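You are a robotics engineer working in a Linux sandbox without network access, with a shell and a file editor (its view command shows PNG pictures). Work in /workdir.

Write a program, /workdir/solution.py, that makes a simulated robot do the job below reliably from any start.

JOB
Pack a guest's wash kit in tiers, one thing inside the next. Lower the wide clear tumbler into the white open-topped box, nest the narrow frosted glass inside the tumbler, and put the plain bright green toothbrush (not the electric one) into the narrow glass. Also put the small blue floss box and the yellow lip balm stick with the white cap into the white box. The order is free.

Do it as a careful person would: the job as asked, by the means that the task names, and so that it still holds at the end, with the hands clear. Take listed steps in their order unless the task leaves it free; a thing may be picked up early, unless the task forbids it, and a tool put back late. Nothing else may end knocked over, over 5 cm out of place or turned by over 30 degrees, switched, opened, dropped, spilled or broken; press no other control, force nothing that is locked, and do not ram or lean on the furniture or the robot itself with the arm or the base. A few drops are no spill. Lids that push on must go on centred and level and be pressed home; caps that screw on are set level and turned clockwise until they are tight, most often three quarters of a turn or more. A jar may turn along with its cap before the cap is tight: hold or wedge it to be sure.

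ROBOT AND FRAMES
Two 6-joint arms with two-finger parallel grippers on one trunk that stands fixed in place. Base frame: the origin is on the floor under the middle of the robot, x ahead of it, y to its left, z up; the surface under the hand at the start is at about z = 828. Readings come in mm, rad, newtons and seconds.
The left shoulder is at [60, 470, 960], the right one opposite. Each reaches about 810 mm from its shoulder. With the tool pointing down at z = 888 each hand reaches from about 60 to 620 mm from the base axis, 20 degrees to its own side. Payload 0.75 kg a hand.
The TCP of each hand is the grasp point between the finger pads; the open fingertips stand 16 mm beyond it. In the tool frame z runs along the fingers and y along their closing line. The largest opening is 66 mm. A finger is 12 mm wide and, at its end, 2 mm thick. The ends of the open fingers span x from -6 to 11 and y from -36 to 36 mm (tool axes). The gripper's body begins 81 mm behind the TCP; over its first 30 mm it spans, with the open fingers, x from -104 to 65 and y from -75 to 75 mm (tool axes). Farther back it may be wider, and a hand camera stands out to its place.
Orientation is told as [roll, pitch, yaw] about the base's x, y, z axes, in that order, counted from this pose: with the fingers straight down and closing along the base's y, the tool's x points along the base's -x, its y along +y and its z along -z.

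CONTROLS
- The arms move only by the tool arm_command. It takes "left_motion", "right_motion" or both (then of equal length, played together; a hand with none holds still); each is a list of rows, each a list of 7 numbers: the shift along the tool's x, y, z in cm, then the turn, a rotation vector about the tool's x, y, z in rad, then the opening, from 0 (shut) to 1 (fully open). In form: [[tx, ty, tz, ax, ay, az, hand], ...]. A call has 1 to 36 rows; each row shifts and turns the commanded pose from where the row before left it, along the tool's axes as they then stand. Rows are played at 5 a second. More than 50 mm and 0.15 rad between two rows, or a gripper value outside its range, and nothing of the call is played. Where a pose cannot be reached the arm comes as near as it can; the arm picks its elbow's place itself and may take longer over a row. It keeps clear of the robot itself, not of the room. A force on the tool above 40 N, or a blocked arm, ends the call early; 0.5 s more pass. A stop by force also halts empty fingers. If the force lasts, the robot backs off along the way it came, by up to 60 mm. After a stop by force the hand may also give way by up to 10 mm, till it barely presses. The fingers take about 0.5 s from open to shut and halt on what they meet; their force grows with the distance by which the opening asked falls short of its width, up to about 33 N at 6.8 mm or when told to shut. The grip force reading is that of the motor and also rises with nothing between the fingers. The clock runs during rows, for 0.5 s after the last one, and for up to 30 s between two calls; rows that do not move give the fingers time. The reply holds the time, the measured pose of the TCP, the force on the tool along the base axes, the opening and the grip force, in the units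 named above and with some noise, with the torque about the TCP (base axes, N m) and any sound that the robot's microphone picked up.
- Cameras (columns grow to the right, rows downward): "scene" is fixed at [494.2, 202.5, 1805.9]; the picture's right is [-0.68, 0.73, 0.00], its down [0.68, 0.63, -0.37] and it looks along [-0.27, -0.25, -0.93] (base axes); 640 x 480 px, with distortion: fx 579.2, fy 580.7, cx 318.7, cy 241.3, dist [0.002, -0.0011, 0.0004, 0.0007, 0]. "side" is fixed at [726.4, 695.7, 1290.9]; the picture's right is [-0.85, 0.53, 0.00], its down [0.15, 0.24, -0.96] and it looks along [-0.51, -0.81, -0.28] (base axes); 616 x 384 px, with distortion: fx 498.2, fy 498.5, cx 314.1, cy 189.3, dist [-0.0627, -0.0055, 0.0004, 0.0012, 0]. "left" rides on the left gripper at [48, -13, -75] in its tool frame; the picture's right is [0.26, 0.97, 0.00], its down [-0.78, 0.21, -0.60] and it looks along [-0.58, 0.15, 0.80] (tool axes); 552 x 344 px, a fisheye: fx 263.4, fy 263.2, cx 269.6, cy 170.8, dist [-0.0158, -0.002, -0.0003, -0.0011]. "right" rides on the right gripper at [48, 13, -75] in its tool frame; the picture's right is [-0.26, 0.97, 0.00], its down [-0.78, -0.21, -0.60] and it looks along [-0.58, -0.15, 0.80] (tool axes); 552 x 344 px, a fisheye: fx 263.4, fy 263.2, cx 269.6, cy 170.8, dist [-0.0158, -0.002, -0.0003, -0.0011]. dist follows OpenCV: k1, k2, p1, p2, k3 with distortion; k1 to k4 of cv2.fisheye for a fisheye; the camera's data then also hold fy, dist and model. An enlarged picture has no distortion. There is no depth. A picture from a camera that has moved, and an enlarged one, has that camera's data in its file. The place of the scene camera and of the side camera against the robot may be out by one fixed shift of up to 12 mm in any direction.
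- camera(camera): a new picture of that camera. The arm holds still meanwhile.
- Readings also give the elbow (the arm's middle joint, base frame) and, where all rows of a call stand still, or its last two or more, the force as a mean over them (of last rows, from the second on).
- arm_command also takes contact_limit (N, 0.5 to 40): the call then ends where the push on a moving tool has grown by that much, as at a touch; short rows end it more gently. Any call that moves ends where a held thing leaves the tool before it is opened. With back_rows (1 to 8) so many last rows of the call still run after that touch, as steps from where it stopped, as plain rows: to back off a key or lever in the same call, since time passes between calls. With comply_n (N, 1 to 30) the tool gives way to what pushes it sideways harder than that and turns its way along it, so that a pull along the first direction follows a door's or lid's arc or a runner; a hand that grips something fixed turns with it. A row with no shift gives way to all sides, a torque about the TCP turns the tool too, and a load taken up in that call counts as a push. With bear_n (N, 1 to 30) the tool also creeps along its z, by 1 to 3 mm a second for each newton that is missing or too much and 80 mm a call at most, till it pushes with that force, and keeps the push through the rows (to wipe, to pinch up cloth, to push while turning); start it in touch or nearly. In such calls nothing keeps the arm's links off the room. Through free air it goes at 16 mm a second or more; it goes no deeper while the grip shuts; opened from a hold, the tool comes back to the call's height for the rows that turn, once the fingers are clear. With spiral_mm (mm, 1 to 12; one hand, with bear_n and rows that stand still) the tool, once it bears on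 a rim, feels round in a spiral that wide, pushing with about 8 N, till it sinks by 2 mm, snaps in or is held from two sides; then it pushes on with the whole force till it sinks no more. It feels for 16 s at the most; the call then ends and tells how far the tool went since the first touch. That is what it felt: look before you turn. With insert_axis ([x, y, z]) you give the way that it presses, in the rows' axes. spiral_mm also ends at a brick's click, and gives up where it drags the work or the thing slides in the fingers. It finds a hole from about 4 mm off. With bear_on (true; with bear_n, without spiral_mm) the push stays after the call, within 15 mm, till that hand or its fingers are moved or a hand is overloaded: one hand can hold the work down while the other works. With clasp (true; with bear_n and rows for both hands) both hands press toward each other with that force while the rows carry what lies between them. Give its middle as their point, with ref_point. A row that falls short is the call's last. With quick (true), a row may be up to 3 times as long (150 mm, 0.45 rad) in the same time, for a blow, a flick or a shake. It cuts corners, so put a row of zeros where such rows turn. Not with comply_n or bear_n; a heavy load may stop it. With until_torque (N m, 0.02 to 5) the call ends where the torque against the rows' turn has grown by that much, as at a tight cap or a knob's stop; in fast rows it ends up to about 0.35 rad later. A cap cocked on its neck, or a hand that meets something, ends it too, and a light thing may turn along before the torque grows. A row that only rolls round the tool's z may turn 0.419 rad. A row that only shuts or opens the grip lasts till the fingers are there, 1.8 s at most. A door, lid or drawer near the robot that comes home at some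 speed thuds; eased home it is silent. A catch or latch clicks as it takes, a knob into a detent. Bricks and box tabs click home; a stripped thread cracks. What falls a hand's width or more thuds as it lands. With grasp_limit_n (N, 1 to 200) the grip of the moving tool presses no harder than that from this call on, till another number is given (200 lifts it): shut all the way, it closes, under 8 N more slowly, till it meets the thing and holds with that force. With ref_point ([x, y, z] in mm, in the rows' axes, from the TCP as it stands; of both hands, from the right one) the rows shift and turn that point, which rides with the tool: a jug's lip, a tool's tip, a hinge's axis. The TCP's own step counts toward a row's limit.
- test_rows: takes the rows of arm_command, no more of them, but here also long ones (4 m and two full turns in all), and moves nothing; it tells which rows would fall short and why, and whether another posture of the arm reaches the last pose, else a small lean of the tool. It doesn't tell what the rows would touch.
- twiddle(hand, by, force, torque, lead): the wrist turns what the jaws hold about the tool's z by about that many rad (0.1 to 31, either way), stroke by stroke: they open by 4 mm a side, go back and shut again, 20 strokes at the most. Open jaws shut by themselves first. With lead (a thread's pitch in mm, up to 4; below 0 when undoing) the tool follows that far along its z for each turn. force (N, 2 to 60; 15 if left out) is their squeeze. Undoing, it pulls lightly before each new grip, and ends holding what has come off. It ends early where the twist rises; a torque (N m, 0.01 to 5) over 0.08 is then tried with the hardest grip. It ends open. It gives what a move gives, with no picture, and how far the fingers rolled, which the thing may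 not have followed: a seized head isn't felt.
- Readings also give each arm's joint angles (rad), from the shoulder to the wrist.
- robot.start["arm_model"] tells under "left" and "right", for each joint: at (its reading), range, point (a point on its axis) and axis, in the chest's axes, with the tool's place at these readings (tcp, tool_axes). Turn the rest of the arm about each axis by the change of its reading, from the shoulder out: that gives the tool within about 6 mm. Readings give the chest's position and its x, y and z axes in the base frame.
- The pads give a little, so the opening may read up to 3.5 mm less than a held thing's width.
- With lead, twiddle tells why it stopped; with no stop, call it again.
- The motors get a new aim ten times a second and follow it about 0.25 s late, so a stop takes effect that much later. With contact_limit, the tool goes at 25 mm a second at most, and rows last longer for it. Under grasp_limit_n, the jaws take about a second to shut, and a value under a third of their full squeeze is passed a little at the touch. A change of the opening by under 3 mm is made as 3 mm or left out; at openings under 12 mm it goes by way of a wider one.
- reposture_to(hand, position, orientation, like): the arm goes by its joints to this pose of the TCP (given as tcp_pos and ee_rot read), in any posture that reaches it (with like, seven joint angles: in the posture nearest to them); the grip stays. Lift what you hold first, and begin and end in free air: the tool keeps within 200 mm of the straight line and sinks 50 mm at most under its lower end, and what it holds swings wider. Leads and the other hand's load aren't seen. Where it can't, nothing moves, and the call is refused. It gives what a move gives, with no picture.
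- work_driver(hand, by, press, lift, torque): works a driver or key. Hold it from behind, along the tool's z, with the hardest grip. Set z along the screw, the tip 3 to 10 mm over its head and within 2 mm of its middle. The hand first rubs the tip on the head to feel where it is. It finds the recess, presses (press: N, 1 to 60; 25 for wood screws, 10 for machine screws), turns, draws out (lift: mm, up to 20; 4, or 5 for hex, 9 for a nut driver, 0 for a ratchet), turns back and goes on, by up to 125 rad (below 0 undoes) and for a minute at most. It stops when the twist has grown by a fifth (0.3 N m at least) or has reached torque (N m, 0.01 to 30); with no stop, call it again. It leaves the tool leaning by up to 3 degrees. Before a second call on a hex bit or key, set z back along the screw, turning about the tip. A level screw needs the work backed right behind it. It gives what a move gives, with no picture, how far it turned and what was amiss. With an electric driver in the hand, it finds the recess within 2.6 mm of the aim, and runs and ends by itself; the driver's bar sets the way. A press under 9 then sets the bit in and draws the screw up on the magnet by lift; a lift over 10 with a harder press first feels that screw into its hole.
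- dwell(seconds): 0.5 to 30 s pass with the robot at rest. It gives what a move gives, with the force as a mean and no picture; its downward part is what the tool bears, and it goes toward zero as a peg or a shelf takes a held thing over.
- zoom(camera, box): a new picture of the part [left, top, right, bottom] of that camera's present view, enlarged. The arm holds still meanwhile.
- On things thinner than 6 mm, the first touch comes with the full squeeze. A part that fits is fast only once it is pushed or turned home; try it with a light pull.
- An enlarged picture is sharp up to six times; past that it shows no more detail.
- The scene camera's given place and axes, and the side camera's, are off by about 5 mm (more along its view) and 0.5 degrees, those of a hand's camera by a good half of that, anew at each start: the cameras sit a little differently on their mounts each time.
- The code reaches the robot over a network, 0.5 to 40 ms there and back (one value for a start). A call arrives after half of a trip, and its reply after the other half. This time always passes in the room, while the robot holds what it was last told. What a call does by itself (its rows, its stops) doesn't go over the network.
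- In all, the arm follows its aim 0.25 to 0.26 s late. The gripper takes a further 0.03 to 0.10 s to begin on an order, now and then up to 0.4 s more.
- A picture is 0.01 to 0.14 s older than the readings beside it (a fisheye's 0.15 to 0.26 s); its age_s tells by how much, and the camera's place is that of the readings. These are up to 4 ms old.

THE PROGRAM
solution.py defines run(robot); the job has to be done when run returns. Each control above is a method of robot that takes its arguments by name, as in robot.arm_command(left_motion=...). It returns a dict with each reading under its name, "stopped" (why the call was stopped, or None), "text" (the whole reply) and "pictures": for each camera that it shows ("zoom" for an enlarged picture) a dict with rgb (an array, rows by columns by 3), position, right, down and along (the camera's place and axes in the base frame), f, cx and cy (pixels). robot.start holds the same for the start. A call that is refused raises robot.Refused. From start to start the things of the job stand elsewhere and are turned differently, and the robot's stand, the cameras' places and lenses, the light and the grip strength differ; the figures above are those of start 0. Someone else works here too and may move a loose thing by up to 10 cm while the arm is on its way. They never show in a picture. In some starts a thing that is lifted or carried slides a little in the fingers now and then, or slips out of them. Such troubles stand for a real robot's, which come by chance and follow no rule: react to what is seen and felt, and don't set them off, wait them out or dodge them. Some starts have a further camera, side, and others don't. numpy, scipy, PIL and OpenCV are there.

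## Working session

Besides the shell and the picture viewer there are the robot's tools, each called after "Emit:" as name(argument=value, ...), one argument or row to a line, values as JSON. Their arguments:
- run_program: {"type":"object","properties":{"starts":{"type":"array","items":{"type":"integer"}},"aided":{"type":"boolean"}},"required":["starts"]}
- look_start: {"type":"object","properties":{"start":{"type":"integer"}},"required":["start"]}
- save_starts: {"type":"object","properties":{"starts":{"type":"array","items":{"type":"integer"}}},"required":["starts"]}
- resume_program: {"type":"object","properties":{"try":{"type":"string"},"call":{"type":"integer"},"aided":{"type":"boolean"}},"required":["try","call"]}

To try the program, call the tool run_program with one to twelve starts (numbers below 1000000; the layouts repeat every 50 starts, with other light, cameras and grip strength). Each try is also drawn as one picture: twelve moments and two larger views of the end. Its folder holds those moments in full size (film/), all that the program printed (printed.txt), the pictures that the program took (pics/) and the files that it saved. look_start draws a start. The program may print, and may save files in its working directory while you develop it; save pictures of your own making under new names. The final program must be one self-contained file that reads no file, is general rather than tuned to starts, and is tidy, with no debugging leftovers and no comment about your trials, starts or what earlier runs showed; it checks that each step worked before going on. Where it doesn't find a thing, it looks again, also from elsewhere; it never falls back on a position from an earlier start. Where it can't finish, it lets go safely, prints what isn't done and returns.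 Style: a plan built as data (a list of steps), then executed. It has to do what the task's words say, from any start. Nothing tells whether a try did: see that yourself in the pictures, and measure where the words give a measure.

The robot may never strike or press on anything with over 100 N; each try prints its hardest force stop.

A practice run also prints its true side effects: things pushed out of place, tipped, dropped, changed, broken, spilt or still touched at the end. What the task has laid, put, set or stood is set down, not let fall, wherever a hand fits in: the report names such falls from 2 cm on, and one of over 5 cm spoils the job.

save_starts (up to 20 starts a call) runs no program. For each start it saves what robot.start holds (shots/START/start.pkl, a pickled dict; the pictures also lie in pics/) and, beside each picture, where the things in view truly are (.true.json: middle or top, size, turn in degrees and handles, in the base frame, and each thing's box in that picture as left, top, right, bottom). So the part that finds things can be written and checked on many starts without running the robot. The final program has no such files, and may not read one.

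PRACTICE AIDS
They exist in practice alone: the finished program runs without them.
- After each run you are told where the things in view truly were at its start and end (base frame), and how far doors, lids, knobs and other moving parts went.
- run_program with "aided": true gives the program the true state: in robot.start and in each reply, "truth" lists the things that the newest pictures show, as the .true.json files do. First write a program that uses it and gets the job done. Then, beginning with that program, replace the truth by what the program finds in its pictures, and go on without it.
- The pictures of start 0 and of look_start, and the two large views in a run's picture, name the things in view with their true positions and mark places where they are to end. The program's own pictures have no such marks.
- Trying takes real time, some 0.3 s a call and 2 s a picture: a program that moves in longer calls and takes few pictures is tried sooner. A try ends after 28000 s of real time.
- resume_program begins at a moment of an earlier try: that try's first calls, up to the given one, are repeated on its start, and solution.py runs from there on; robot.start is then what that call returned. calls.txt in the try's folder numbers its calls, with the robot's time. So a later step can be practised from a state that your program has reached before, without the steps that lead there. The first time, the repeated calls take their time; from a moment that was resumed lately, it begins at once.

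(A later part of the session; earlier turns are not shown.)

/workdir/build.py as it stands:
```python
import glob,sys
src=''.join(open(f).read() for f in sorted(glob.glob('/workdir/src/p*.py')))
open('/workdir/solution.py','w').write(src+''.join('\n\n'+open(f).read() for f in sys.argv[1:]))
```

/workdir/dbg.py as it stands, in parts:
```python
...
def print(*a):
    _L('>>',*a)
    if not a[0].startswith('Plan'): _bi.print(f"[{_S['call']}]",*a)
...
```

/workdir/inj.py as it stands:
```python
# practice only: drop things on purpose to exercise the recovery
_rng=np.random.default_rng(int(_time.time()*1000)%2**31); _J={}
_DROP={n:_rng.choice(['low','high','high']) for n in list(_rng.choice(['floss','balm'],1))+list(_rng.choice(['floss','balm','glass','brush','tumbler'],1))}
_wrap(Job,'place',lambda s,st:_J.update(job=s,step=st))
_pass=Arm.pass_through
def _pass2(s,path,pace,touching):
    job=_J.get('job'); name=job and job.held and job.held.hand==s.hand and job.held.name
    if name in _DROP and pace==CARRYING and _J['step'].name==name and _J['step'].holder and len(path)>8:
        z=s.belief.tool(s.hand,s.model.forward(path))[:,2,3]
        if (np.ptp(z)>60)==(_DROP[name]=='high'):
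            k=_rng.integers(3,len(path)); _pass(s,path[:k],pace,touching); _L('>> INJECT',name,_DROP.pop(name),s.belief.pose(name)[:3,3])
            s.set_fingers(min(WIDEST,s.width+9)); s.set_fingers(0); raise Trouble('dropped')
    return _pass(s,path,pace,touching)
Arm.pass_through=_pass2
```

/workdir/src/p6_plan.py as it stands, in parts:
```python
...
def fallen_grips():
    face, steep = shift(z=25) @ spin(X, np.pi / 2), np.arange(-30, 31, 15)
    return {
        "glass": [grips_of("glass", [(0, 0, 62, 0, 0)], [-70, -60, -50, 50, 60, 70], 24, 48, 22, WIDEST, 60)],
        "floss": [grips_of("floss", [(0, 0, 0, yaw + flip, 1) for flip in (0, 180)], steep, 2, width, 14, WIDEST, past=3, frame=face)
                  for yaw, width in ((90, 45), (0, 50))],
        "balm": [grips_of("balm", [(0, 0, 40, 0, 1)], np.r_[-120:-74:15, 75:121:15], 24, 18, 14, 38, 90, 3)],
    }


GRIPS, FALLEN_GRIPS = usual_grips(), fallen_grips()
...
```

```bash
cd /workdir && awk -F'[][ ]' '$2>=412 && $2<=470' runs/021_start62/log.txt | cut -c1-190 | grep -v "settle" | head -40; sed -i 's/24, 48, 22, WIDEST, 60)\]/24, 48, 22, WIDEST, 60, 12)]/' src/p6_plan.py && python3 -c "
from dev import *
print(len(FALLEN_GRIPS['glass'][0].poses))"
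```

```text
[412 664s]   fit s gla:1.0/0.72 jump 0.4 
[412 664s]   fit s gla:1.0/0.97 jump 1.4 
[412 664s] >> Plan: move the narrow glass to where it is easier to take; put the narrow glass into the tumbler; put the toothbrush into the narrow glass
[412 664s] PICK glass right lean 50 cost 6.4 from [ 519.6 -217.1  850. ] to [ 520. -220.  828.]
[414 691s]   fingers 66.0 -> 65.9
[416 697s]   fit r box:0.7/0.91 gla:0.2/0.93? bru:0.3/0.95 jump 1.3 
[417 697s]   fit s gla:1.0/0.97 jump 0.2 
[419 699s]   fit r box:0.5/0.68 gla:0.7/0.69 jump 0.6 
[421 701s]   fit r box:0.5/0.61 gla:0.7/0.56 jump 0.7 
[423 704s]   lower [-0.4 -0.5  1.8] F [3.5, 0.5, 5.8]
[425 706s]   fingers 0 -> 46.6
[427 708s]   fit r box:0.4/0.53? gla:0.9/0.34! bru:0.3/1.00 jump 1.9  held [ 493.9 -261.   871.5] tilt 88.9 true [495.0, -268.0, 851.0] 89
[428 708s]   fit s gla:0.8/0.75 jump 3.9  held [ 496.6 -258.7  870. ] tilt 89.2 true [495.0, -268.0, 851.0] 89
[428 708s] PLACE move the narrow glass to where it is easier to take
[429 711s] STOP stopped in row 4 (right hand): the held thing left the tool; the commanded pose is now the measured one [481.3, -264.1, 896.5] w 0.0
[429 711s] >> Trouble: the right arm stopped in row 4 (right hand): the held thing left the tool; the commanded pose is now the measured one
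[430 713s]   fingers 54 -> 53.4
[438 722s]   fit s gla:1.0/0.78 jump 0.5 
[438 722s]   fit s gla:1.0/0.99 jump 1.4 
[438 722s] >> Plan: move the narrow glass to where it is easier to take; put the narrow glass into the tumbler; put the toothbrush into the narrow glass
[438 722s] PICK glass right lean 60 cost 8.6 from [ 521.6 -220.7  850. ] to [ 520. -220.  828.]
[440 737s]   fingers 66.0 -> 65.4
[442 743s]   fit r box:0.7/0.79 gla:0.4/0.96 bru:0.3/0.90 jump 1.1 
[444 745s]   fit r box:0.6/0.49? gla:0.7/0.74 jump 0.4 
[446 746s]   fit r box:0.6/0.48? gla:0.7/0.70 jump 0.4 
[448 750s]   lower [1.  0.  1.2] F [-1.3, 0.4, 4.0]
[451 754s]   fingers 0 -> 46.6
[453 755s]   fit r box:0.5/0.44? gla:1.0/0.58 jump 1.3  held [ 495.2 -265.2  867.5] tilt 89.1 true [493.0, -267.0, 867.0] 89
[453 755s] PLACE move the narrow glass to where it is easier to take
[457 768s]   fit r box:0.2/0.68? gla:1.0/0.74 jump 1.3  held [ 518.8 -221.2  902. ] tilt 0.6 true [516.0, -222.0, 902.0] 0
[459 770s]   fit r gla:1.0/0.76 jump 0.2  held [ 520.3 -220.2  897.6] tilt 0.1 true [518.0, -221.0, 898.0] 0
[461 772s]   lower [0.3 1.1 2.5] F [-1.0, -2.4, 3.1]
[465 776s]   lower [0.5 1.6 7.8] F [-5.6, -5.1, 8.3]
[465 776s] LETGO glass [ 521.4 -218.2  827.9]
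[466 778s]   fingers 66.0 -> 65.9
[468 781s]   fit r box:0.5/0.71 gla:1.0/0.93 jump 1.2 
[468 781s] PICK glass right lean 40 cost 8.9 from [ 520.4 -217.3  828. ] to [494.9 -31.6 844. ]
[470 783s]   fingers 66.0 -> 65.9
6
```

```bash
cd /workdir && python3 build.py dbg.py inj.py
```

```text
(no output)
```

Emit:
run_program(
  starts=[70,71,72,73,74,75,76,77],
  aided=true,
)

```text
start 70: the program crashed; ended at 503 s after 258 calls; force stops 0; side effects: rinse cup broken; brush box was pushed out of place; rinse cup was dropped, not set down; picture: runs/022_start70/film.png
truly, at the start (base frame, mm): rinsing cup middle [438.0, 263.0, 874.0], turned -123.0 degrees; brush box middle [569.0, -72.0, 890.0], turned -144.0 degrees; toothbrush glass middle [546.0, -199.0, 881.0], turned -80.0 degrees; toothbrush middle [334.0, -20.0, 833.0], turned -90.0 degrees; floss box middle [313.0, 155.0, 853.0], turned -46.0 degrees; lip balm middle [380.0, -110.0, 856.0], turned -90.0 degrees; lip balm cap middle [380.0, -110.0, 881.0], turned -90.0 degrees
truly, at the end (base frame, mm): rinsing cup middle [7811.0, -9915.0, -59975.0], turned 155.0 degrees; brush box middle [364.0, -198.0, 890.0], turned -159.0 degrees; toothbrush glass middle [546.0, -199.0, 881.0], turned -80.0 degrees; toothbrush middle [327.0, 8.0, 833.0], turned -85.0 degrees; floss box middle [370.0, -196.0, 841.0], turned -5.0 degrees; lip balm middle [390.0, -81.0, 837.0], turned -150.0 degrees; lip balm cap middle [403.0, -103.0, 837.0], turned -150.0 degrees; ultraviolet box lid middle [634.0, 470.0, 885.0], turned to -0.0 degrees (shut 0.0, open 100.0); ultraviolet box middle [616.0, 470.0, 853.0], turned -90.0 degrees
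truly, parts that move: ultraviolet box lid turns from 0 (shut) to 100 (open) degrees: -0 at the start, -0 to -0 on the way, -0 at the end; basin tap lever turns from 0 (shut) to 26 (open) degrees: -0 at the start, -0 to -0 on the way, -0 at the end; soap dispenser pump slides from 0 (shut) to 14 (open) mm: -0 at the start, -0 to -0 on the way, -0 at the end; ultraviolet box start button slides from 0 (shut) to 3 (open) mm: -0 at the start, -0 to -0 on the way, -0 at the end; battery tester test button slides from 0 (shut) to 3 (open) mm: -0 at the start, -0 to -0 on the way, -0 at the end
[155] Trouble: dropped
[180] Trouble: not found: tumbler
[258] Trouble: dropped
Traceback (most recent call last):
  File "solution.py", line 2048, in run
    try: _run(_R(robot))
         ~~~~^^^^^^^^^^^
  File "solution.py", line 1977, in run
    if not job.attempt() or not job.undone():
           ~~~~~~~~~~~^^
  File "solution.py", line 1926, in attempt
    self.back_off()
    ~~~~~~~~~~~~~^^
  File "solution.py", line 1883, in back_off
    self.let_go(holder, fallen=True)
    ~~~~~~~~~~~^^^^^^^^^^^^^^^^^^^^^
  File "solution.py", line 2029, in new
    if before: before(s,*a,**k)
               ~~~~~~^^^^^^^^^^
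TypeError: <lambda>() got an unexpected keyword argument 'fallen'

start 71: the program ran to its end; ended at 764 s after 518 calls; force stops 0; side effects: none; picture: runs/022_start71/film.png
truly, at the start (base frame, mm): rinsing cup middle [358.0, 230.0, 874.0], turned -176.0 degrees; brush box middle [378.0, 23.0, 890.0], turned 18.0 degrees; toothbrush glass middle [504.0, -189.0, 881.0], turned 43.0 degrees; toothbrush middle [334.0, -70.0, 833.0], turned -90.0 degrees; floss box middle [410.0, 121.0, 853.0], turned -3.0 degrees; lip balm middle [380.0, -160.0, 856.0], turned -90.0 degrees; lip balm cap middle [380.0, -160.0, 881.0], turned -90.0 degrees; cleaning sponge middle [600.0, 190.0, 843.0]
truly, at the end (base frame, mm): rinsing cup middle [402.0, 39.0, 878.0], turned -83.0 degrees; brush box middle [377.0, 28.0, 890.0], turned 18.0 degrees; toothbrush glass middle [402.0, 39.0, 897.0], turned 76.0 degrees; toothbrush middle [409.0, 42.0, 946.0], turned 4.0 degrees; floss box middle [330.0, 37.0, 857.0], turned 18.0 degrees; lip balm middle [331.0, 15.0, 860.0], turned -65.0 degrees; ultraviolet box start button middle [563.0, 340.0, 861.0], slid to -0.0 (shut 0.0, open 3.0); ultraviolet box lid middle [634.0, 420.0, 885.0], turned to -0.0 degrees (shut 0.0, open 100.0); ultraviolet box middle [616.0, 420.0, 853.0], turned -90.0 degrees
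truly, parts that move: ultraviolet box start button slides from 0 (shut) to 3 (open) mm: -0 at the start, -0 to -0 on the way, -0 at the end; ultraviolet box lid turns from 0 (shut) to 100 (open) degrees: -0 at the start, -0 to -0 on the way, -0 at the end; soap dispenser pump slides from 0 (shut) to 14 (open) mm: -0 at the start, -0 to -0 on the way, -0 at the end; battery tester test button slides from 0 (shut) to 3 (open) mm: -0 at the start, -0 to -0 on the way, -0 at the end; middle vanity drawer slides from 0 (shut) to 350 (open) mm: 0 at the start, 0 to 0 on the way, 0 at the end; top vanity drawer slides from 0 (shut) to 350 (open) mm: 0 at the start, 0 to 0 on the way, 0 at the end
[283] Trouble: dropped
[458] Trouble: dropped
[518] The wash kit is packed.

start 72: the program ran to its end; ended at 765 s after 454 calls; force stops 0; side effects: balm1 on the floor; balm1/cap on the floor; picture: runs/022_start72/film.png
truly, at the start (base frame, mm): rinsing cup middle [502.0, 175.0, 874.0], turned -2.0 degrees; brush box middle [476.0, 25.0, 890.0], turned 168.0 degrees; toothbrush glass middle [415.0, -209.0, 881.0], turned 85.0 degrees; toothbrush middle [334.0, -70.0, 833.0], turned -90.0 degrees; floss box middle [317.0, 31.0, 853.0], turned -48.0 degrees; lip balm middle [380.0, -160.0, 856.0], turned -90.0 degrees; lip balm cap middle [380.0, -160.0, 881.0], turned -90.0 degrees
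truly, at the end (base frame, mm): rinsing cup middle [444.0, 38.0, 878.0], turned -103.0 degrees; brush box middle [466.0, 35.0, 890.0], turned 168.0 degrees; toothbrush glass middle [446.0, 38.0, 897.0], turned -75.0 degrees; toothbrush middle [442.0, 55.0, 944.0], turned 101.0 degrees; floss box middle [505.0, 8.0, 857.0], turned 167.0 degrees; lip balm middle [357.0, 373.0, 9.0], turned -164.0 degrees; ultraviolet box lid middle [634.0, 420.0, 885.0], turned to -0.0 degrees (shut 0.0, open 100.0); ultraviolet box middle [616.0, 420.0, 853.0], turned -90.0 degrees; battery tester test button middle [596.0, 616.0, 851.0], slid to -0.0 (shut 0.0, open 3.0)
truly, parts that move: ultraviolet box start button slides from 0 (shut) to 3 (open) mm: -0 at the start, -0 to -0 on the way, -0 at the end; ultraviolet box lid turns from 0 (shut) to 100 (open) degrees: -0 at the start, -0 to -0 on the way, -0 at the end; soap dispenser pump slides from 0 (shut) to 14 (open) mm: -0 at the start, -0 to -0 on the way, -0 at the end; battery tester test button slides from 0 (shut) to 3 (open) mm: -0 at the start, -0 to -0 on the way, -0 at the end; top vanity drawer slides from 0 (shut) to 350 (open) mm: 0 at the start, 0 to 0 on the way, 0 at the end; top right bench drawer slides from 0 (shut) to 380 (open) mm: 0 at the start, 0 to 0 on the way, 0 at the end; middle vanity drawer slides from 0 (shut) to 350 (open) mm: 0 at the start, 0 to 0 on the way, 0 at the end
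[121] Trouble: dropped
[240] Trouble: dropped
[262] Trouble: not found: lip balm
[454] Not done: put the lip balm into the white box

start 73: the program ran to its end; ended at 1044 s after 463 calls; force stops 1, the hardest at 40 N; side effects: none; picture: runs/022_start73/film.png
truly, at the start (base frame, mm): rinsing cup middle [413.0, 254.0, 874.0], turned -11.0 degrees; brush box middle [501.0, 10.0, 890.0], turned -161.0 degrees; toothbrush glass middle [579.0, -151.0, 881.0], turned -48.0 degrees; toothbrush middle [284.0, -20.0, 833.0], turned -90.0 degrees; floss box middle [306.0, 275.0, 853.0], turned -170.0 degrees; lip balm middle [330.0, -110.0, 856.0], turned -90.0 degrees; lip balm cap middle [330.0, -110.0, 881.0], turned -90.0 degrees; soap dispenser pump middle [638.0, 270.0, 988.0], slid to -0.0 (shut 0.0, open 14.0); cleaning sponge middle [550.0, 240.0, 843.0]
truly, at the end (base frame, mm): rinsing cup middle [523.0, 15.0, 878.0], turned -124.0 degrees; brush box middle [499.0, 5.0, 890.0], turned -160.0 degrees; toothbrush glass middle [522.0, 17.0, 897.0], turned -15.0 degrees; toothbrush middle [522.0, 23.0, 946.0], turned 79.0 degrees; floss box middle [469.0, -39.0, 857.0], turned 25.0 degrees; lip balm middle [451.0, -5.0, 841.0], turned 15.0 degrees; ultraviolet box start button middle [513.0, 390.0, 861.0], slid to -0.0 (shut 0.0, open 3.0); ultraviolet box lid middle [584.0, 470.0, 885.0], turned to -0.0 degrees (shut 0.0, open 100.0); ultraviolet box middle [566.0, 470.0, 853.0], turned -90.0 degrees; basin tap lever middle [675.0, -575.0, 1027.0], turned to -0.0 degrees (shut 0.0, open 26.0); soap dispenser pump middle [638.0, 270.0, 988.0], slid to -0.0 (shut 0.0, open 14.0); rechargeable battery middle [530.0, 750.0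, 853.0], turned -80.0 degrees
truly, parts that move: soap dispenser pump slides from 0 (shut) to 14 (open) mm: -0 at the start, -0 to -0 on the way, -0 at the end; ultraviolet box start button slides from 0 (shut) to 3 (open) mm: -0 at the start, -0 to -0 on the way, -0 at the end; ultraviolet box lid turns from 0 (shut) to 100 (open) degrees: -0 at the start, -0 to -0 on the way, -0 at the end; basin tap lever turns from 0 (shut) to 26 (open) degrees: -0 at the start, -0 to -0 on the way, -0 at the end; battery tester test button slides from 0 (shut) to 3 (open) mm: -0 at the start, -0 to -0 on the way, -0 at the end; top vanity drawer slides from 0 (shut) to 350 (open) mm: 0 at the start, 0 to 0 on the way, 0 at the end; middle vanity drawer slides from 0 (shut) to 350 (open) mm: 0 at the start, 0 to 0 on the way, 0 at the end; battery charger power switch turns from 0 (shut) to 12 (open) degrees: -0 at the start, -0 to -0 on the way, -0 at the end
[133] Trouble: dropped
[463] The wash kit is packed.

start 74: the program crashed; ended at 226 s after 136 calls; force stops 0; side effects: brush box was pushed out of place; picture: runs/022_start74/film.png
truly, at the start (base frame, mm): rinsing cup middle [564.0, 181.0, 874.0], turned -83.0 degrees; brush box middle [580.0, 4.0, 890.0], turned -56.0 degrees; toothbrush glass middle [573.0, -204.0, 881.0], turned 93.0 degrees; toothbrush middle [384.0, -70.0, 833.0], turned -90.0 degrees; floss box middle [409.0, 263.0, 853.0], turned 88.0 degrees; lip balm middle [430.0, -160.0, 856.0], turned -90.0 degrees; lip balm cap middle [430.0, -160.0, 881.0], turned -90.0 degrees
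truly, at the end (base frame, mm): rinsing cup middle [453.0, 156.0, 878.0], turned -21.0 degrees; brush box middle [425.0, 153.0, 890.0], turned 4.0 degrees; toothbrush glass middle [573.0, -204.0, 881.0], turned 93.0 degrees; toothbrush middle [384.0, -70.0, 833.0], turned -90.0 degrees; floss box middle [394.0, 178.0, 856.0], turned -96.0 degrees; lip balm middle [430.0, -160.0, 856.0], turned -90.0 degrees; cleaning sponge middle [650.0, 190.0, 843.0]; ultraviolet box start button middle [613.0, 340.0, 861.0], slid to -0.0 (shut 0.0, open 3.0); soap dispenser pump middle [738.0, 220.0, 988.0], slid to -0.0 (shut 0.0, open 14.0); lip balm cap middle [430.0, -160.0, 881.0], turned -90.0 degrees; soap dispenser middle [750.0, 220.0, 895.0], turned -90.0 degrees; ultraviolet box lid middle [684.0, 420.0, 885.0], turned to -0.0 degrees (shut 0.0, open 100.0); ultraviolet box middle [666.0, 420.0, 853.0], turned -90.0 degrees; basin plug middle [750.0, 120.0, 841.0], turned -90.0 degrees
truly, parts that move: ultraviolet box start button slides from 0 (shut) to 3 (open) mm: -0 at the start, -0 to -0 on the way, -0 at the end; soap dispenser pump slides from 0 (shut) to 14 (open) mm: -0 at the start, -0 to -0 on the way, -0 at the end; ultraviolet box lid turns from 0 (shut) to 100 (open) degrees: -0 at the start, -0 to -0 on the way, -0 at the end
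[136] Trouble: dropped
Traceback (most recent call last):
  File "solution.py", line 2048, in run
    try: _run(_R(robot))
         ~~~~^^^^^^^^^^^
  File "solution.py", line 1977, in run
    if not job.attempt() or not job.undone():
           ~~~~~~~~~~~^^
  File "solution.py", line 1926, in attempt
    self.back_off()
    ~~~~~~~~~~~~~^^
  File "solution.py", line 1883, in back_off
    self.let_go(holder, fallen=True)
    ~~~~~~~~~~~^^^^^^^^^^^^^^^^^^^^^
  File "solution.py", line 2029, in new
    if before: before(s,*a,**k)
               ~~~~~~^^^^^^^^^^
TypeError: <lambda>() got an unexpected keyword argument 'fallen'

start 75: the program ran to its end; ended at 959 s after 602 calls; force stops 0; side effects: none; picture: runs/022_start75/film.png
truly, at the start (base frame, mm): rinsing cup middle [416.0, 203.0, 874.0], turned 31.0 degrees; brush box middle [545.0, -73.0, 890.0], turned -67.0 degrees; toothbrush glass middle [452.0, -224.0, 881.0], turned 103.0 degrees; toothbrush middle [284.0, -70.0, 833.0], turned -90.0 degrees; floss box middle [278.0, 30.0, 853.0], turned 86.0 degrees; lip balm middle [330.0, -160.0, 856.0], turned -90.0 degrees; lip balm cap middle [330.0, -160.0, 881.0], turned -90.0 degrees; cleaning sponge middle [550.0, 190.0, 843.0]; soap dispenser pump middle [638.0, 220.0, 988.0], slid to -0.0 (shut 0.0, open 14.0)
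truly, at the end (base frame, mm): rinsing cup middle [535.0, -52.0, 878.0], turned -24.0 degrees; brush box middle [542.0, -74.0, 890.0], turned -68.0 degrees; toothbrush glass middle [536.0, -50.0, 897.0], turned -136.0 degrees; toothbrush middle [537.0, -43.0, 946.0], turned 98.0 degrees; floss box middle [542.0, -122.0, 857.0], turned -67.0 degrees; lip balm middle [564.0, -119.0, 860.0], turned 155.0 degrees; ultraviolet box start button middle [513.0, 340.0, 861.0], slid to -0.0 (shut 0.0, open 3.0); ultraviolet box lid middle [584.0, 420.0, 885.0], turned to -0.0 degrees (shut 0.0, open 100.0); ultraviolet box middle [566.0, 420.0, 853.0], turned -90.0 degrees; battery tester test button middle [546.0, 616.0, 851.0], slid to -0.0 (shut 0.0, open 3.0); basin tap lever middle [675.0, -625.0, 1027.0], turned to -0.0 degrees (shut 0.0, open 26.0); rechargeable battery middle [530.0, 700.0, 853.0], turned -80.0 degrees; battery tester middle [580.0, 620.0, 848.0], turned -84.0 degrees
truly, parts that move: soap dispenser pump slides from 0 (shut) to 14 (open) mm: -0 at the start, -0 to -0 on the way, -0 at the end; ultraviolet box start button slides from 0 (shut) to 3 (open) mm: -0 at the start, -0 to -0 on the way, -0 at the end; ultraviolet box lid turns from 0 (shut) to 100 (open) degrees: -0 at the start, -0 to -0 on the way, -0 at the end; battery tester test button slides from 0 (shut) to 3 (open) mm: -0 at the start, -0 to -0 on the way, -0 at the end; basin tap lever turns from 0 (shut) to 26 (open) degrees: -0 at the start, -0 to -0 on the way, -0 at the end; top vanity drawer slides from 0 (shut) to 350 (open) mm: 0 at the start, 0 to 0 on the way, 0 at the end; middle vanity drawer slides from 0 (shut) to 350 (open) mm: 0 at the start, 0 to 0 on the way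, 0 at the end
[285] Trouble: dropped
[426] Trouble: dropped
[602] The wash kit is packed.

start 76: the program crashed; ended at 619 s after 353 calls; force stops 0; side effects: brush box was pushed out of place; picture: runs/022_start76/film.png
truly, at the start (base frame, mm): rinsing cup middle [379.0, 242.0, 874.0], turned 115.0 degrees; brush box middle [521.0, -25.0, 890.0], turned 70.0 degrees; toothbrush glass middle [502.0, -228.0, 881.0], turned -125.0 degrees; toothbrush middle [334.0, -70.0, 833.0], turned -90.0 degrees; floss box middle [374.0, 69.0, 853.0], turned -79.0 degrees; lip balm middle [380.0, -160.0, 856.0], turned -90.0 degrees; lip balm cap middle [380.0, -160.0, 881.0], turned -90.0 degrees; cleaning sponge middle [600.0, 190.0, 843.0]
truly, at the end (base frame, mm): rinsing cup middle [407.0, -220.0, 878.0], turned 53.0 degrees; brush box middle [394.0, -198.0, 890.0], turned -64.0 degrees; toothbrush glass middle [556.0, -243.0, 881.0], turned -111.0 degrees; toothbrush middle [334.0, -69.0, 833.0], turned -90.0 degrees; floss box middle [412.0, -150.0, 857.0], turned 116.0 degrees; lip balm middle [399.0, -18.0, 856.0], turned -51.0 degrees; lip balm cap middle [399.0, -18.0, 881.0], turned -52.0 degrees; ultraviolet box start button middle [563.0, 340.0, 861.0], slid to -0.0 (shut 0.0, open 3.0); soap bar middle [720.0, 0.0, 841.0], turned -70.0 degrees; ultraviolet box lid middle [634.0, 420.0, 885.0], turned to -0.0 degrees (shut 0.0, open 100.0); ultraviolet box middle [616.0, 420.0, 853.0], turned -90.0 degrees; battery tester test button middle [596.0, 616.0, 851.0], slid to -0.0 (shut 0.0, open 3.0)
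truly, parts that move: ultraviolet box start button slides from 0 (shut) to 3 (open) mm: -0 at the start, -0 to -0 on the way, -0 at the end; ultraviolet box lid turns from 0 (shut) to 100 (open) degrees: -0 at the start, -0 to -0 on the way, -0 at the end; battery tester test button slides from 0 (shut) to 3 (open) mm: -0 at the start, -0 to -0 on the way, -0 at the end; soap dispenser pump slides from 0 (shut) to 14 (open) mm: -0 at the start, -0 to -0 on the way, -0 at the end; basin tap lever turns from 0 (shut) to 26 (open) degrees: -0 at the start, -0 to -0 on the way, -0 at the end; middle vanity drawer slides from 0 (shut) to 350 (open) mm: 0 at the start, 0 to 0 on the way, 0 at the end
[155] Trouble: the left arm stopped in row 25 (left hand): the held thing left the tool; the commanded pose is now the measured one
[199] Trouble: the tumbler is not where it was
[353] Trouble: dropped
Traceback (most recent call last):
  File "solution.py", line 2048, in run
    try: _run(_R(robot))
         ~~~~^^^^^^^^^^^
  File "solution.py", line 1977, in run
    if not job.attempt() or not job.undone():
           ~~~~~~~~~~~^^
  File "solution.py", line 1926, in attempt
    self.back_off()
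    ~~~~~~~~~~~~~^^
  File "solution.py", line 1883, in back_off
    self.let_go(holder, fallen=True)
    ~~~~~~~~~~~^^^^^^^^^^^^^^^^^^^^^
  File "solution.py", line 2029, in new
    if before: before(s,*a,**k)
               ~~~~~~^^^^^^^^^^
TypeError: <lambda>() got an unexpected keyword argument 'fallen'

start 77: the program ran to its end; ended at 703 s after 452 calls; force stops 0; side effects: none; picture: runs/022_start77/film.png
truly, at the start (base frame, mm): rinsing cup middle [405.0, 181.0, 874.0], turned 24.0 degrees; brush box middle [563.0, -4.0, 890.0], turned 124.0 degrees; toothbrush glass middle [570.0, -152.0, 881.0], turned -8.0 degrees; toothbrush middle [334.0, -120.0, 833.0], turned -90.0 degrees; floss box middle [298.0, 196.0, 853.0], turned 85.0 degrees; lip balm middle [380.0, -210.0, 856.0], turned -90.0 degrees; lip balm cap middle [380.0, -210.0, 881.0], turned -90.0 degrees; cleaning sponge middle [600.0, 140.0, 843.0]; soap dispenser pump middle [688.0, 170.0, 988.0], slid to -0.0 (shut 0.0, open 14.0); ultraviolet box start button middle [563.0, 290.0, 861.0], slid to -0.0 (shut 0.0, open 3.0)
truly, at the end (base frame, mm): rinsing cup middle [577.0, -24.0, 878.0], turned -17.0 degrees; brush box middle [561.0, -4.0, 890.0], turned 125.0 degrees; toothbrush glass middle [582.0, -23.0, 897.0], turned 85.0 degrees; toothbrush middle [568.0, -24.0, 944.0], turned 110.0 degrees; floss box middle [554.0, 42.0, 857.0], turned 125.0 degrees; lip balm middle [537.0, 30.0, 860.0], turned 111.0 degrees; ultraviolet box start button middle [563.0, 290.0, 861.0], slid to -0.0 (shut 0.0, open 3.0); rechargeable battery middle [580.0, 650.0, 853.0], turned -80.0 degrees; ultraviolet box lid middle [634.0, 370.0, 885.0], turned to -0.0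 degrees (shut 0.0, open 100.0); ultraviolet box middle [616.0, 370.0, 853.0], turned -90.0 degrees
truly, parts that move: soap dispenser pump slides from 0 (shut) to 14 (open) mm: -0 at the start, -0 to -0 on the way, -0 at the end; ultraviolet box start button slides from 0 (shut) to 3 (open) mm: -0 at the start, -0 to -0 on the way, -0 at the end; ultraviolet box lid turns from 0 (shut) to 100 (open) degrees: -0 at the start, -0 to -0 on the way, -0 at the end; battery tester test button slides from 0 (shut) to 3 (open) mm: -0 at the start, -0 to -0 on the way, -0 at the end; battery charger power switch turns from 0 (shut) to 12 (open) degrees: -0 at the start, -0 to -0 on the way, -0 at the end; top vanity drawer slides from 0 (shut) to 350 (open) mm: 0 at the start, 0 to 0 on the way, 0 at the end; middle vanity drawer slides from 0 (shut) to 350 (open) mm: 0 at the start, 0 to 0 on the way, 0 at the end
[242] Trouble: dropped
[452] The wash kit is packed.
```

```bash
cd /workdir && ls && cat dbg.py && cat inj.py && wc -l src/*.py
```

```text
build
build.py
common.py
dbg.py
dev.py
e1.py
e2.py
e3.py
e4.py
e5.py
e6.py
e6b.py
fit2.py
fit3.py
inj.py
mont.py
pics
pnp.py
runs
shots
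solution.py
src
src_011
src_012
src_014
src_016
src_017
start0
sub.py
summ.py
t1.py
t10.py
t11.py
t12.py
t13.py
t14.py
t15.py
t16.py
t17.py
t18.py
t19.py
t2.py
t20.py
t21.py
t22.py
t23.py
t24.py
t25.py
t26.py
t27.py
t28.py
t29.py
t3.py
t4.py
t5.py
t6.py
t7.py
t8.py
t9.py
tab.py
tipfit.py
v
xlib.py
xv.py
import time as _time, traceback as _tb, builtins as _bi
_TN={'box':'brush box','tumbler':'rinsing cup','glass':'toothbrush glass','floss':'floss box','balm':'lip balm','brush':'toothbrush'}
_log=open('log.txt','w'); _S={'n':0,'T':{},'call':0,'t':0,'pic':0}
np.set_printoptions(suppress=True,precision=1,linewidth=200)
def _L(*a): _bi.print(f"[{_S['call']} {_S['t']:.0f}s]",*a,file=_log,flush=True)
def print(*a):
    _L('>>',*a)
    if not a[0].startswith('Plan'): _bi.print(f"[{_S['call']}]",*a)
class _R:
    def __init__(s,r): s.r=r; s.start=r.start if all(h in r.start['pictures'] for h in HANDS) else {**r.start,'pictures':{h:r.camera(camera=h)['pictures'][h] for h in HANDS}}; s.Refused=r.Refused
    def __getattr__(s,k):
        def f(**kw):
            r=getattr(s.r,k)(**kw); _S['call']+=1; _S['t']=r.get('clock',_S['t']); _S['T']={t['name']:t for t in r.get('truth',[])} or _S['T']
            if k=='arm_command':
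                h='left' if 'left_motion' in kw else 'right'; _S['F']=r[h+'_contact_force']
                if np.linalg.norm(_S['F'])>33: _L('  force',_S['F'],'bend',r[h+'_joint angles'][3])
                if r['stopped']: _L('STOP',r['stopped'],r[h+'_tcp_pos'],'w',r[h+'_gripper_width'])
                for line in r['text'].split('\n'):
                    if any(w in line for w in ('sound','heard','thud','short','reach')): _L('TEXT',line[:200])
            return r
        return f
def _fmt(S): return ' '.join(f"{n[:3]}:{s.clear:.1f}/{s.support:.2f}{'' if s.seen else '!' if s.missing else '?'}" for n,s in S.items() if s.clear>.2)
_fit=Belief.fit
def _fit2(b,v,names,hunt=True):
    before={n:(invert(b.eye(v))@b.pose(n)@KINDS[n].middle)[:3,3] for n in names if n in KINDS}
    S=_fit(b,v,names,hunt)
    if 'fingers' in names: return S
    jump=max([np.linalg.norm((invert(b.eye(v))@b.pose(n)@KINDS[n].middle)[:3,3]-p) for n,p in before.items() if S[n].seen]+[0])
    k=2 if v.camera!='scene' else 1
    im=cv2.resize(np.ascontiguousarray(v.lens['rgb'][...,::-1]),None,fx=k,fy=k,interpolation=cv2.INTER_CUBIC)
    for n,T in zip(names,b.relative(v,names,b.mean)):
        t=v.trace(outline_of(n,b.pose(n)),T[None],b.walls(v,n)); o,f=v.edges(t,2)
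        for p,c,ff,oo in zip(t.pixel,t.clear,f,o):
            if abs(p).max()<5000: cv2.circle(im,tuple(int(a) for a in np.round((p+.5)*k-.5)),k,(0,255,255) if ff and abs(oo)<1.2 else (0,0,255) if c else (255,128,0),-1)
    cv2.imwrite(f"f{_S['call']:03d}.jpg",im,[cv2.IMWRITE_JPEG_QUALITY,80])
    held=[n for n in names if b.anchors[n].bearer in HANDS]; x=''
    for n in held:
        T=b.pose(n); t=_S['T'].get(_TN[n]); x+=f" held {(T@KINDS[n].middle)[:3,3]} tilt {np.arccos(np.clip(T[2,2],-1,1))/DEG:.1f}"+(f" true {t['centre']} {t['tilt']}" if t else '')
    _L('  fit',v.camera[0],_fmt(S),f'jump {jump:.1f}',x); return S
Belief.fit=_fit2
def _wrap(cls,name,before=None,after=None):
    old=getattr(cls,name)
    def new(s,*a,**k):
        if before: before(s,*a,**k)
        r=old(s,*a,**k)
        if after: after(s,r,*a,**k)
        return r
    setattr(cls,name,new)
_wrap(Job,'pick',lambda s,m:_L('PICK',m.name,m.hand,f'lean {np.arccos(-m.grip[2,2])/DEG:.0f} cost {m.cost:.1f} from',s.belief.pose(m.name)[:3,3],'to',m.target[:3,3]))
_wrap(Job,'let_go',lambda s,h:_L('LETGO',s.held.name,s.belief.pose(s.held.name)[:3,3]))
_wrap(Job,'carry_low',None,lambda s,r,h,p:_L('  low until',s.arms[h].pose[:3,3],'of',p[:3,3]))
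_wrap(Job,'place',lambda s,st:_L('PLACE',st.words))
_wrap(Arm,'lower',None,lambda s,r,pose,*a,**k:_L('  lower',(s.pose-pose)[:3,3],'F',_S['F']))
_wrap(Arm,'settle',None,lambda s,r,pose,*a,**k:_L('  settle',(s.pose-pose)[:3,3],f"{np.linalg.norm(step_of(invert(pose)@s.pose)[3:])/DEG:.1f}"))
_wrap(Arm,'set_fingers',None,lambda s,r,o,**k:_L('  fingers',o,'->',s.width))
import pickle as _pk
def _dump(s,things,home,todo):
    _pk.dump(dict(mean=s.belief.mean,counter=s.counter.__dict__,things=things,home=home,arms={h:a.__dict__ for h,a in s.belief.arms.items()}),open(f"plan{_S['call']:03d}.pkl",'wb'))
_wrap(Planner,'plan',_dump)
_run=run
def run(robot):
    t0=_time.time()
    try: _run(_R(robot))
    finally: _L('END real %.0f cpu %.0f'%(_time.time()-t0,_time.process_time()))
# practice only: drop things on purpose to exercise the recovery
_rng=np.random.default_rng(int(_time.time()*1000)%2**31); _J={}
_DROP={n:_rng.choice(['low','high','high']) for n in list(_rng.choice(['floss','balm'],1))+list(_rng.choice(['floss','balm','glass','brush','tumbler'],1))}
_wrap(Job,'place',lambda s,st:_J.update(job=s,step=st))
_pass=Arm.pass_through
def _pass2(s,path,pace,touching):
    job=_J.get('job'); name=job and job.held and job.held.hand==s.hand and job.held.name
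    if name in _DROP and pace==CARRYING and _J['step'].name==name and _J['step'].holder and len(path)>8:
        z=s.belief.tool(s.hand,s.model.forward(path))[:,2,3]
        if (np.ptp(z)>60)==(_DROP[name]=='high'):
            k=_rng.integers(3,len(path)); _pass(s,path[:k],pace,touching); _L('>> INJECT',name,_DROP.pop(name),s.belief.pose(name)[:3,3])
            s.set_fingers(min(WIDEST,s.width+9)); s.set_fingers(0); raise Trouble('dropped')
    return _pass(s,path,pace,touching)
Arm.pass_through=_pass2
  152 src/p1_geometry.py
  151 src/p2_things.py
  175 src/p3_vision.py
  232 src/p4_belief.py
  162 src/p5_room.py
  467 src/p6_plan.py
  143 src/p7_arm.py
  501 src/p8_job.py
 1983 total
```

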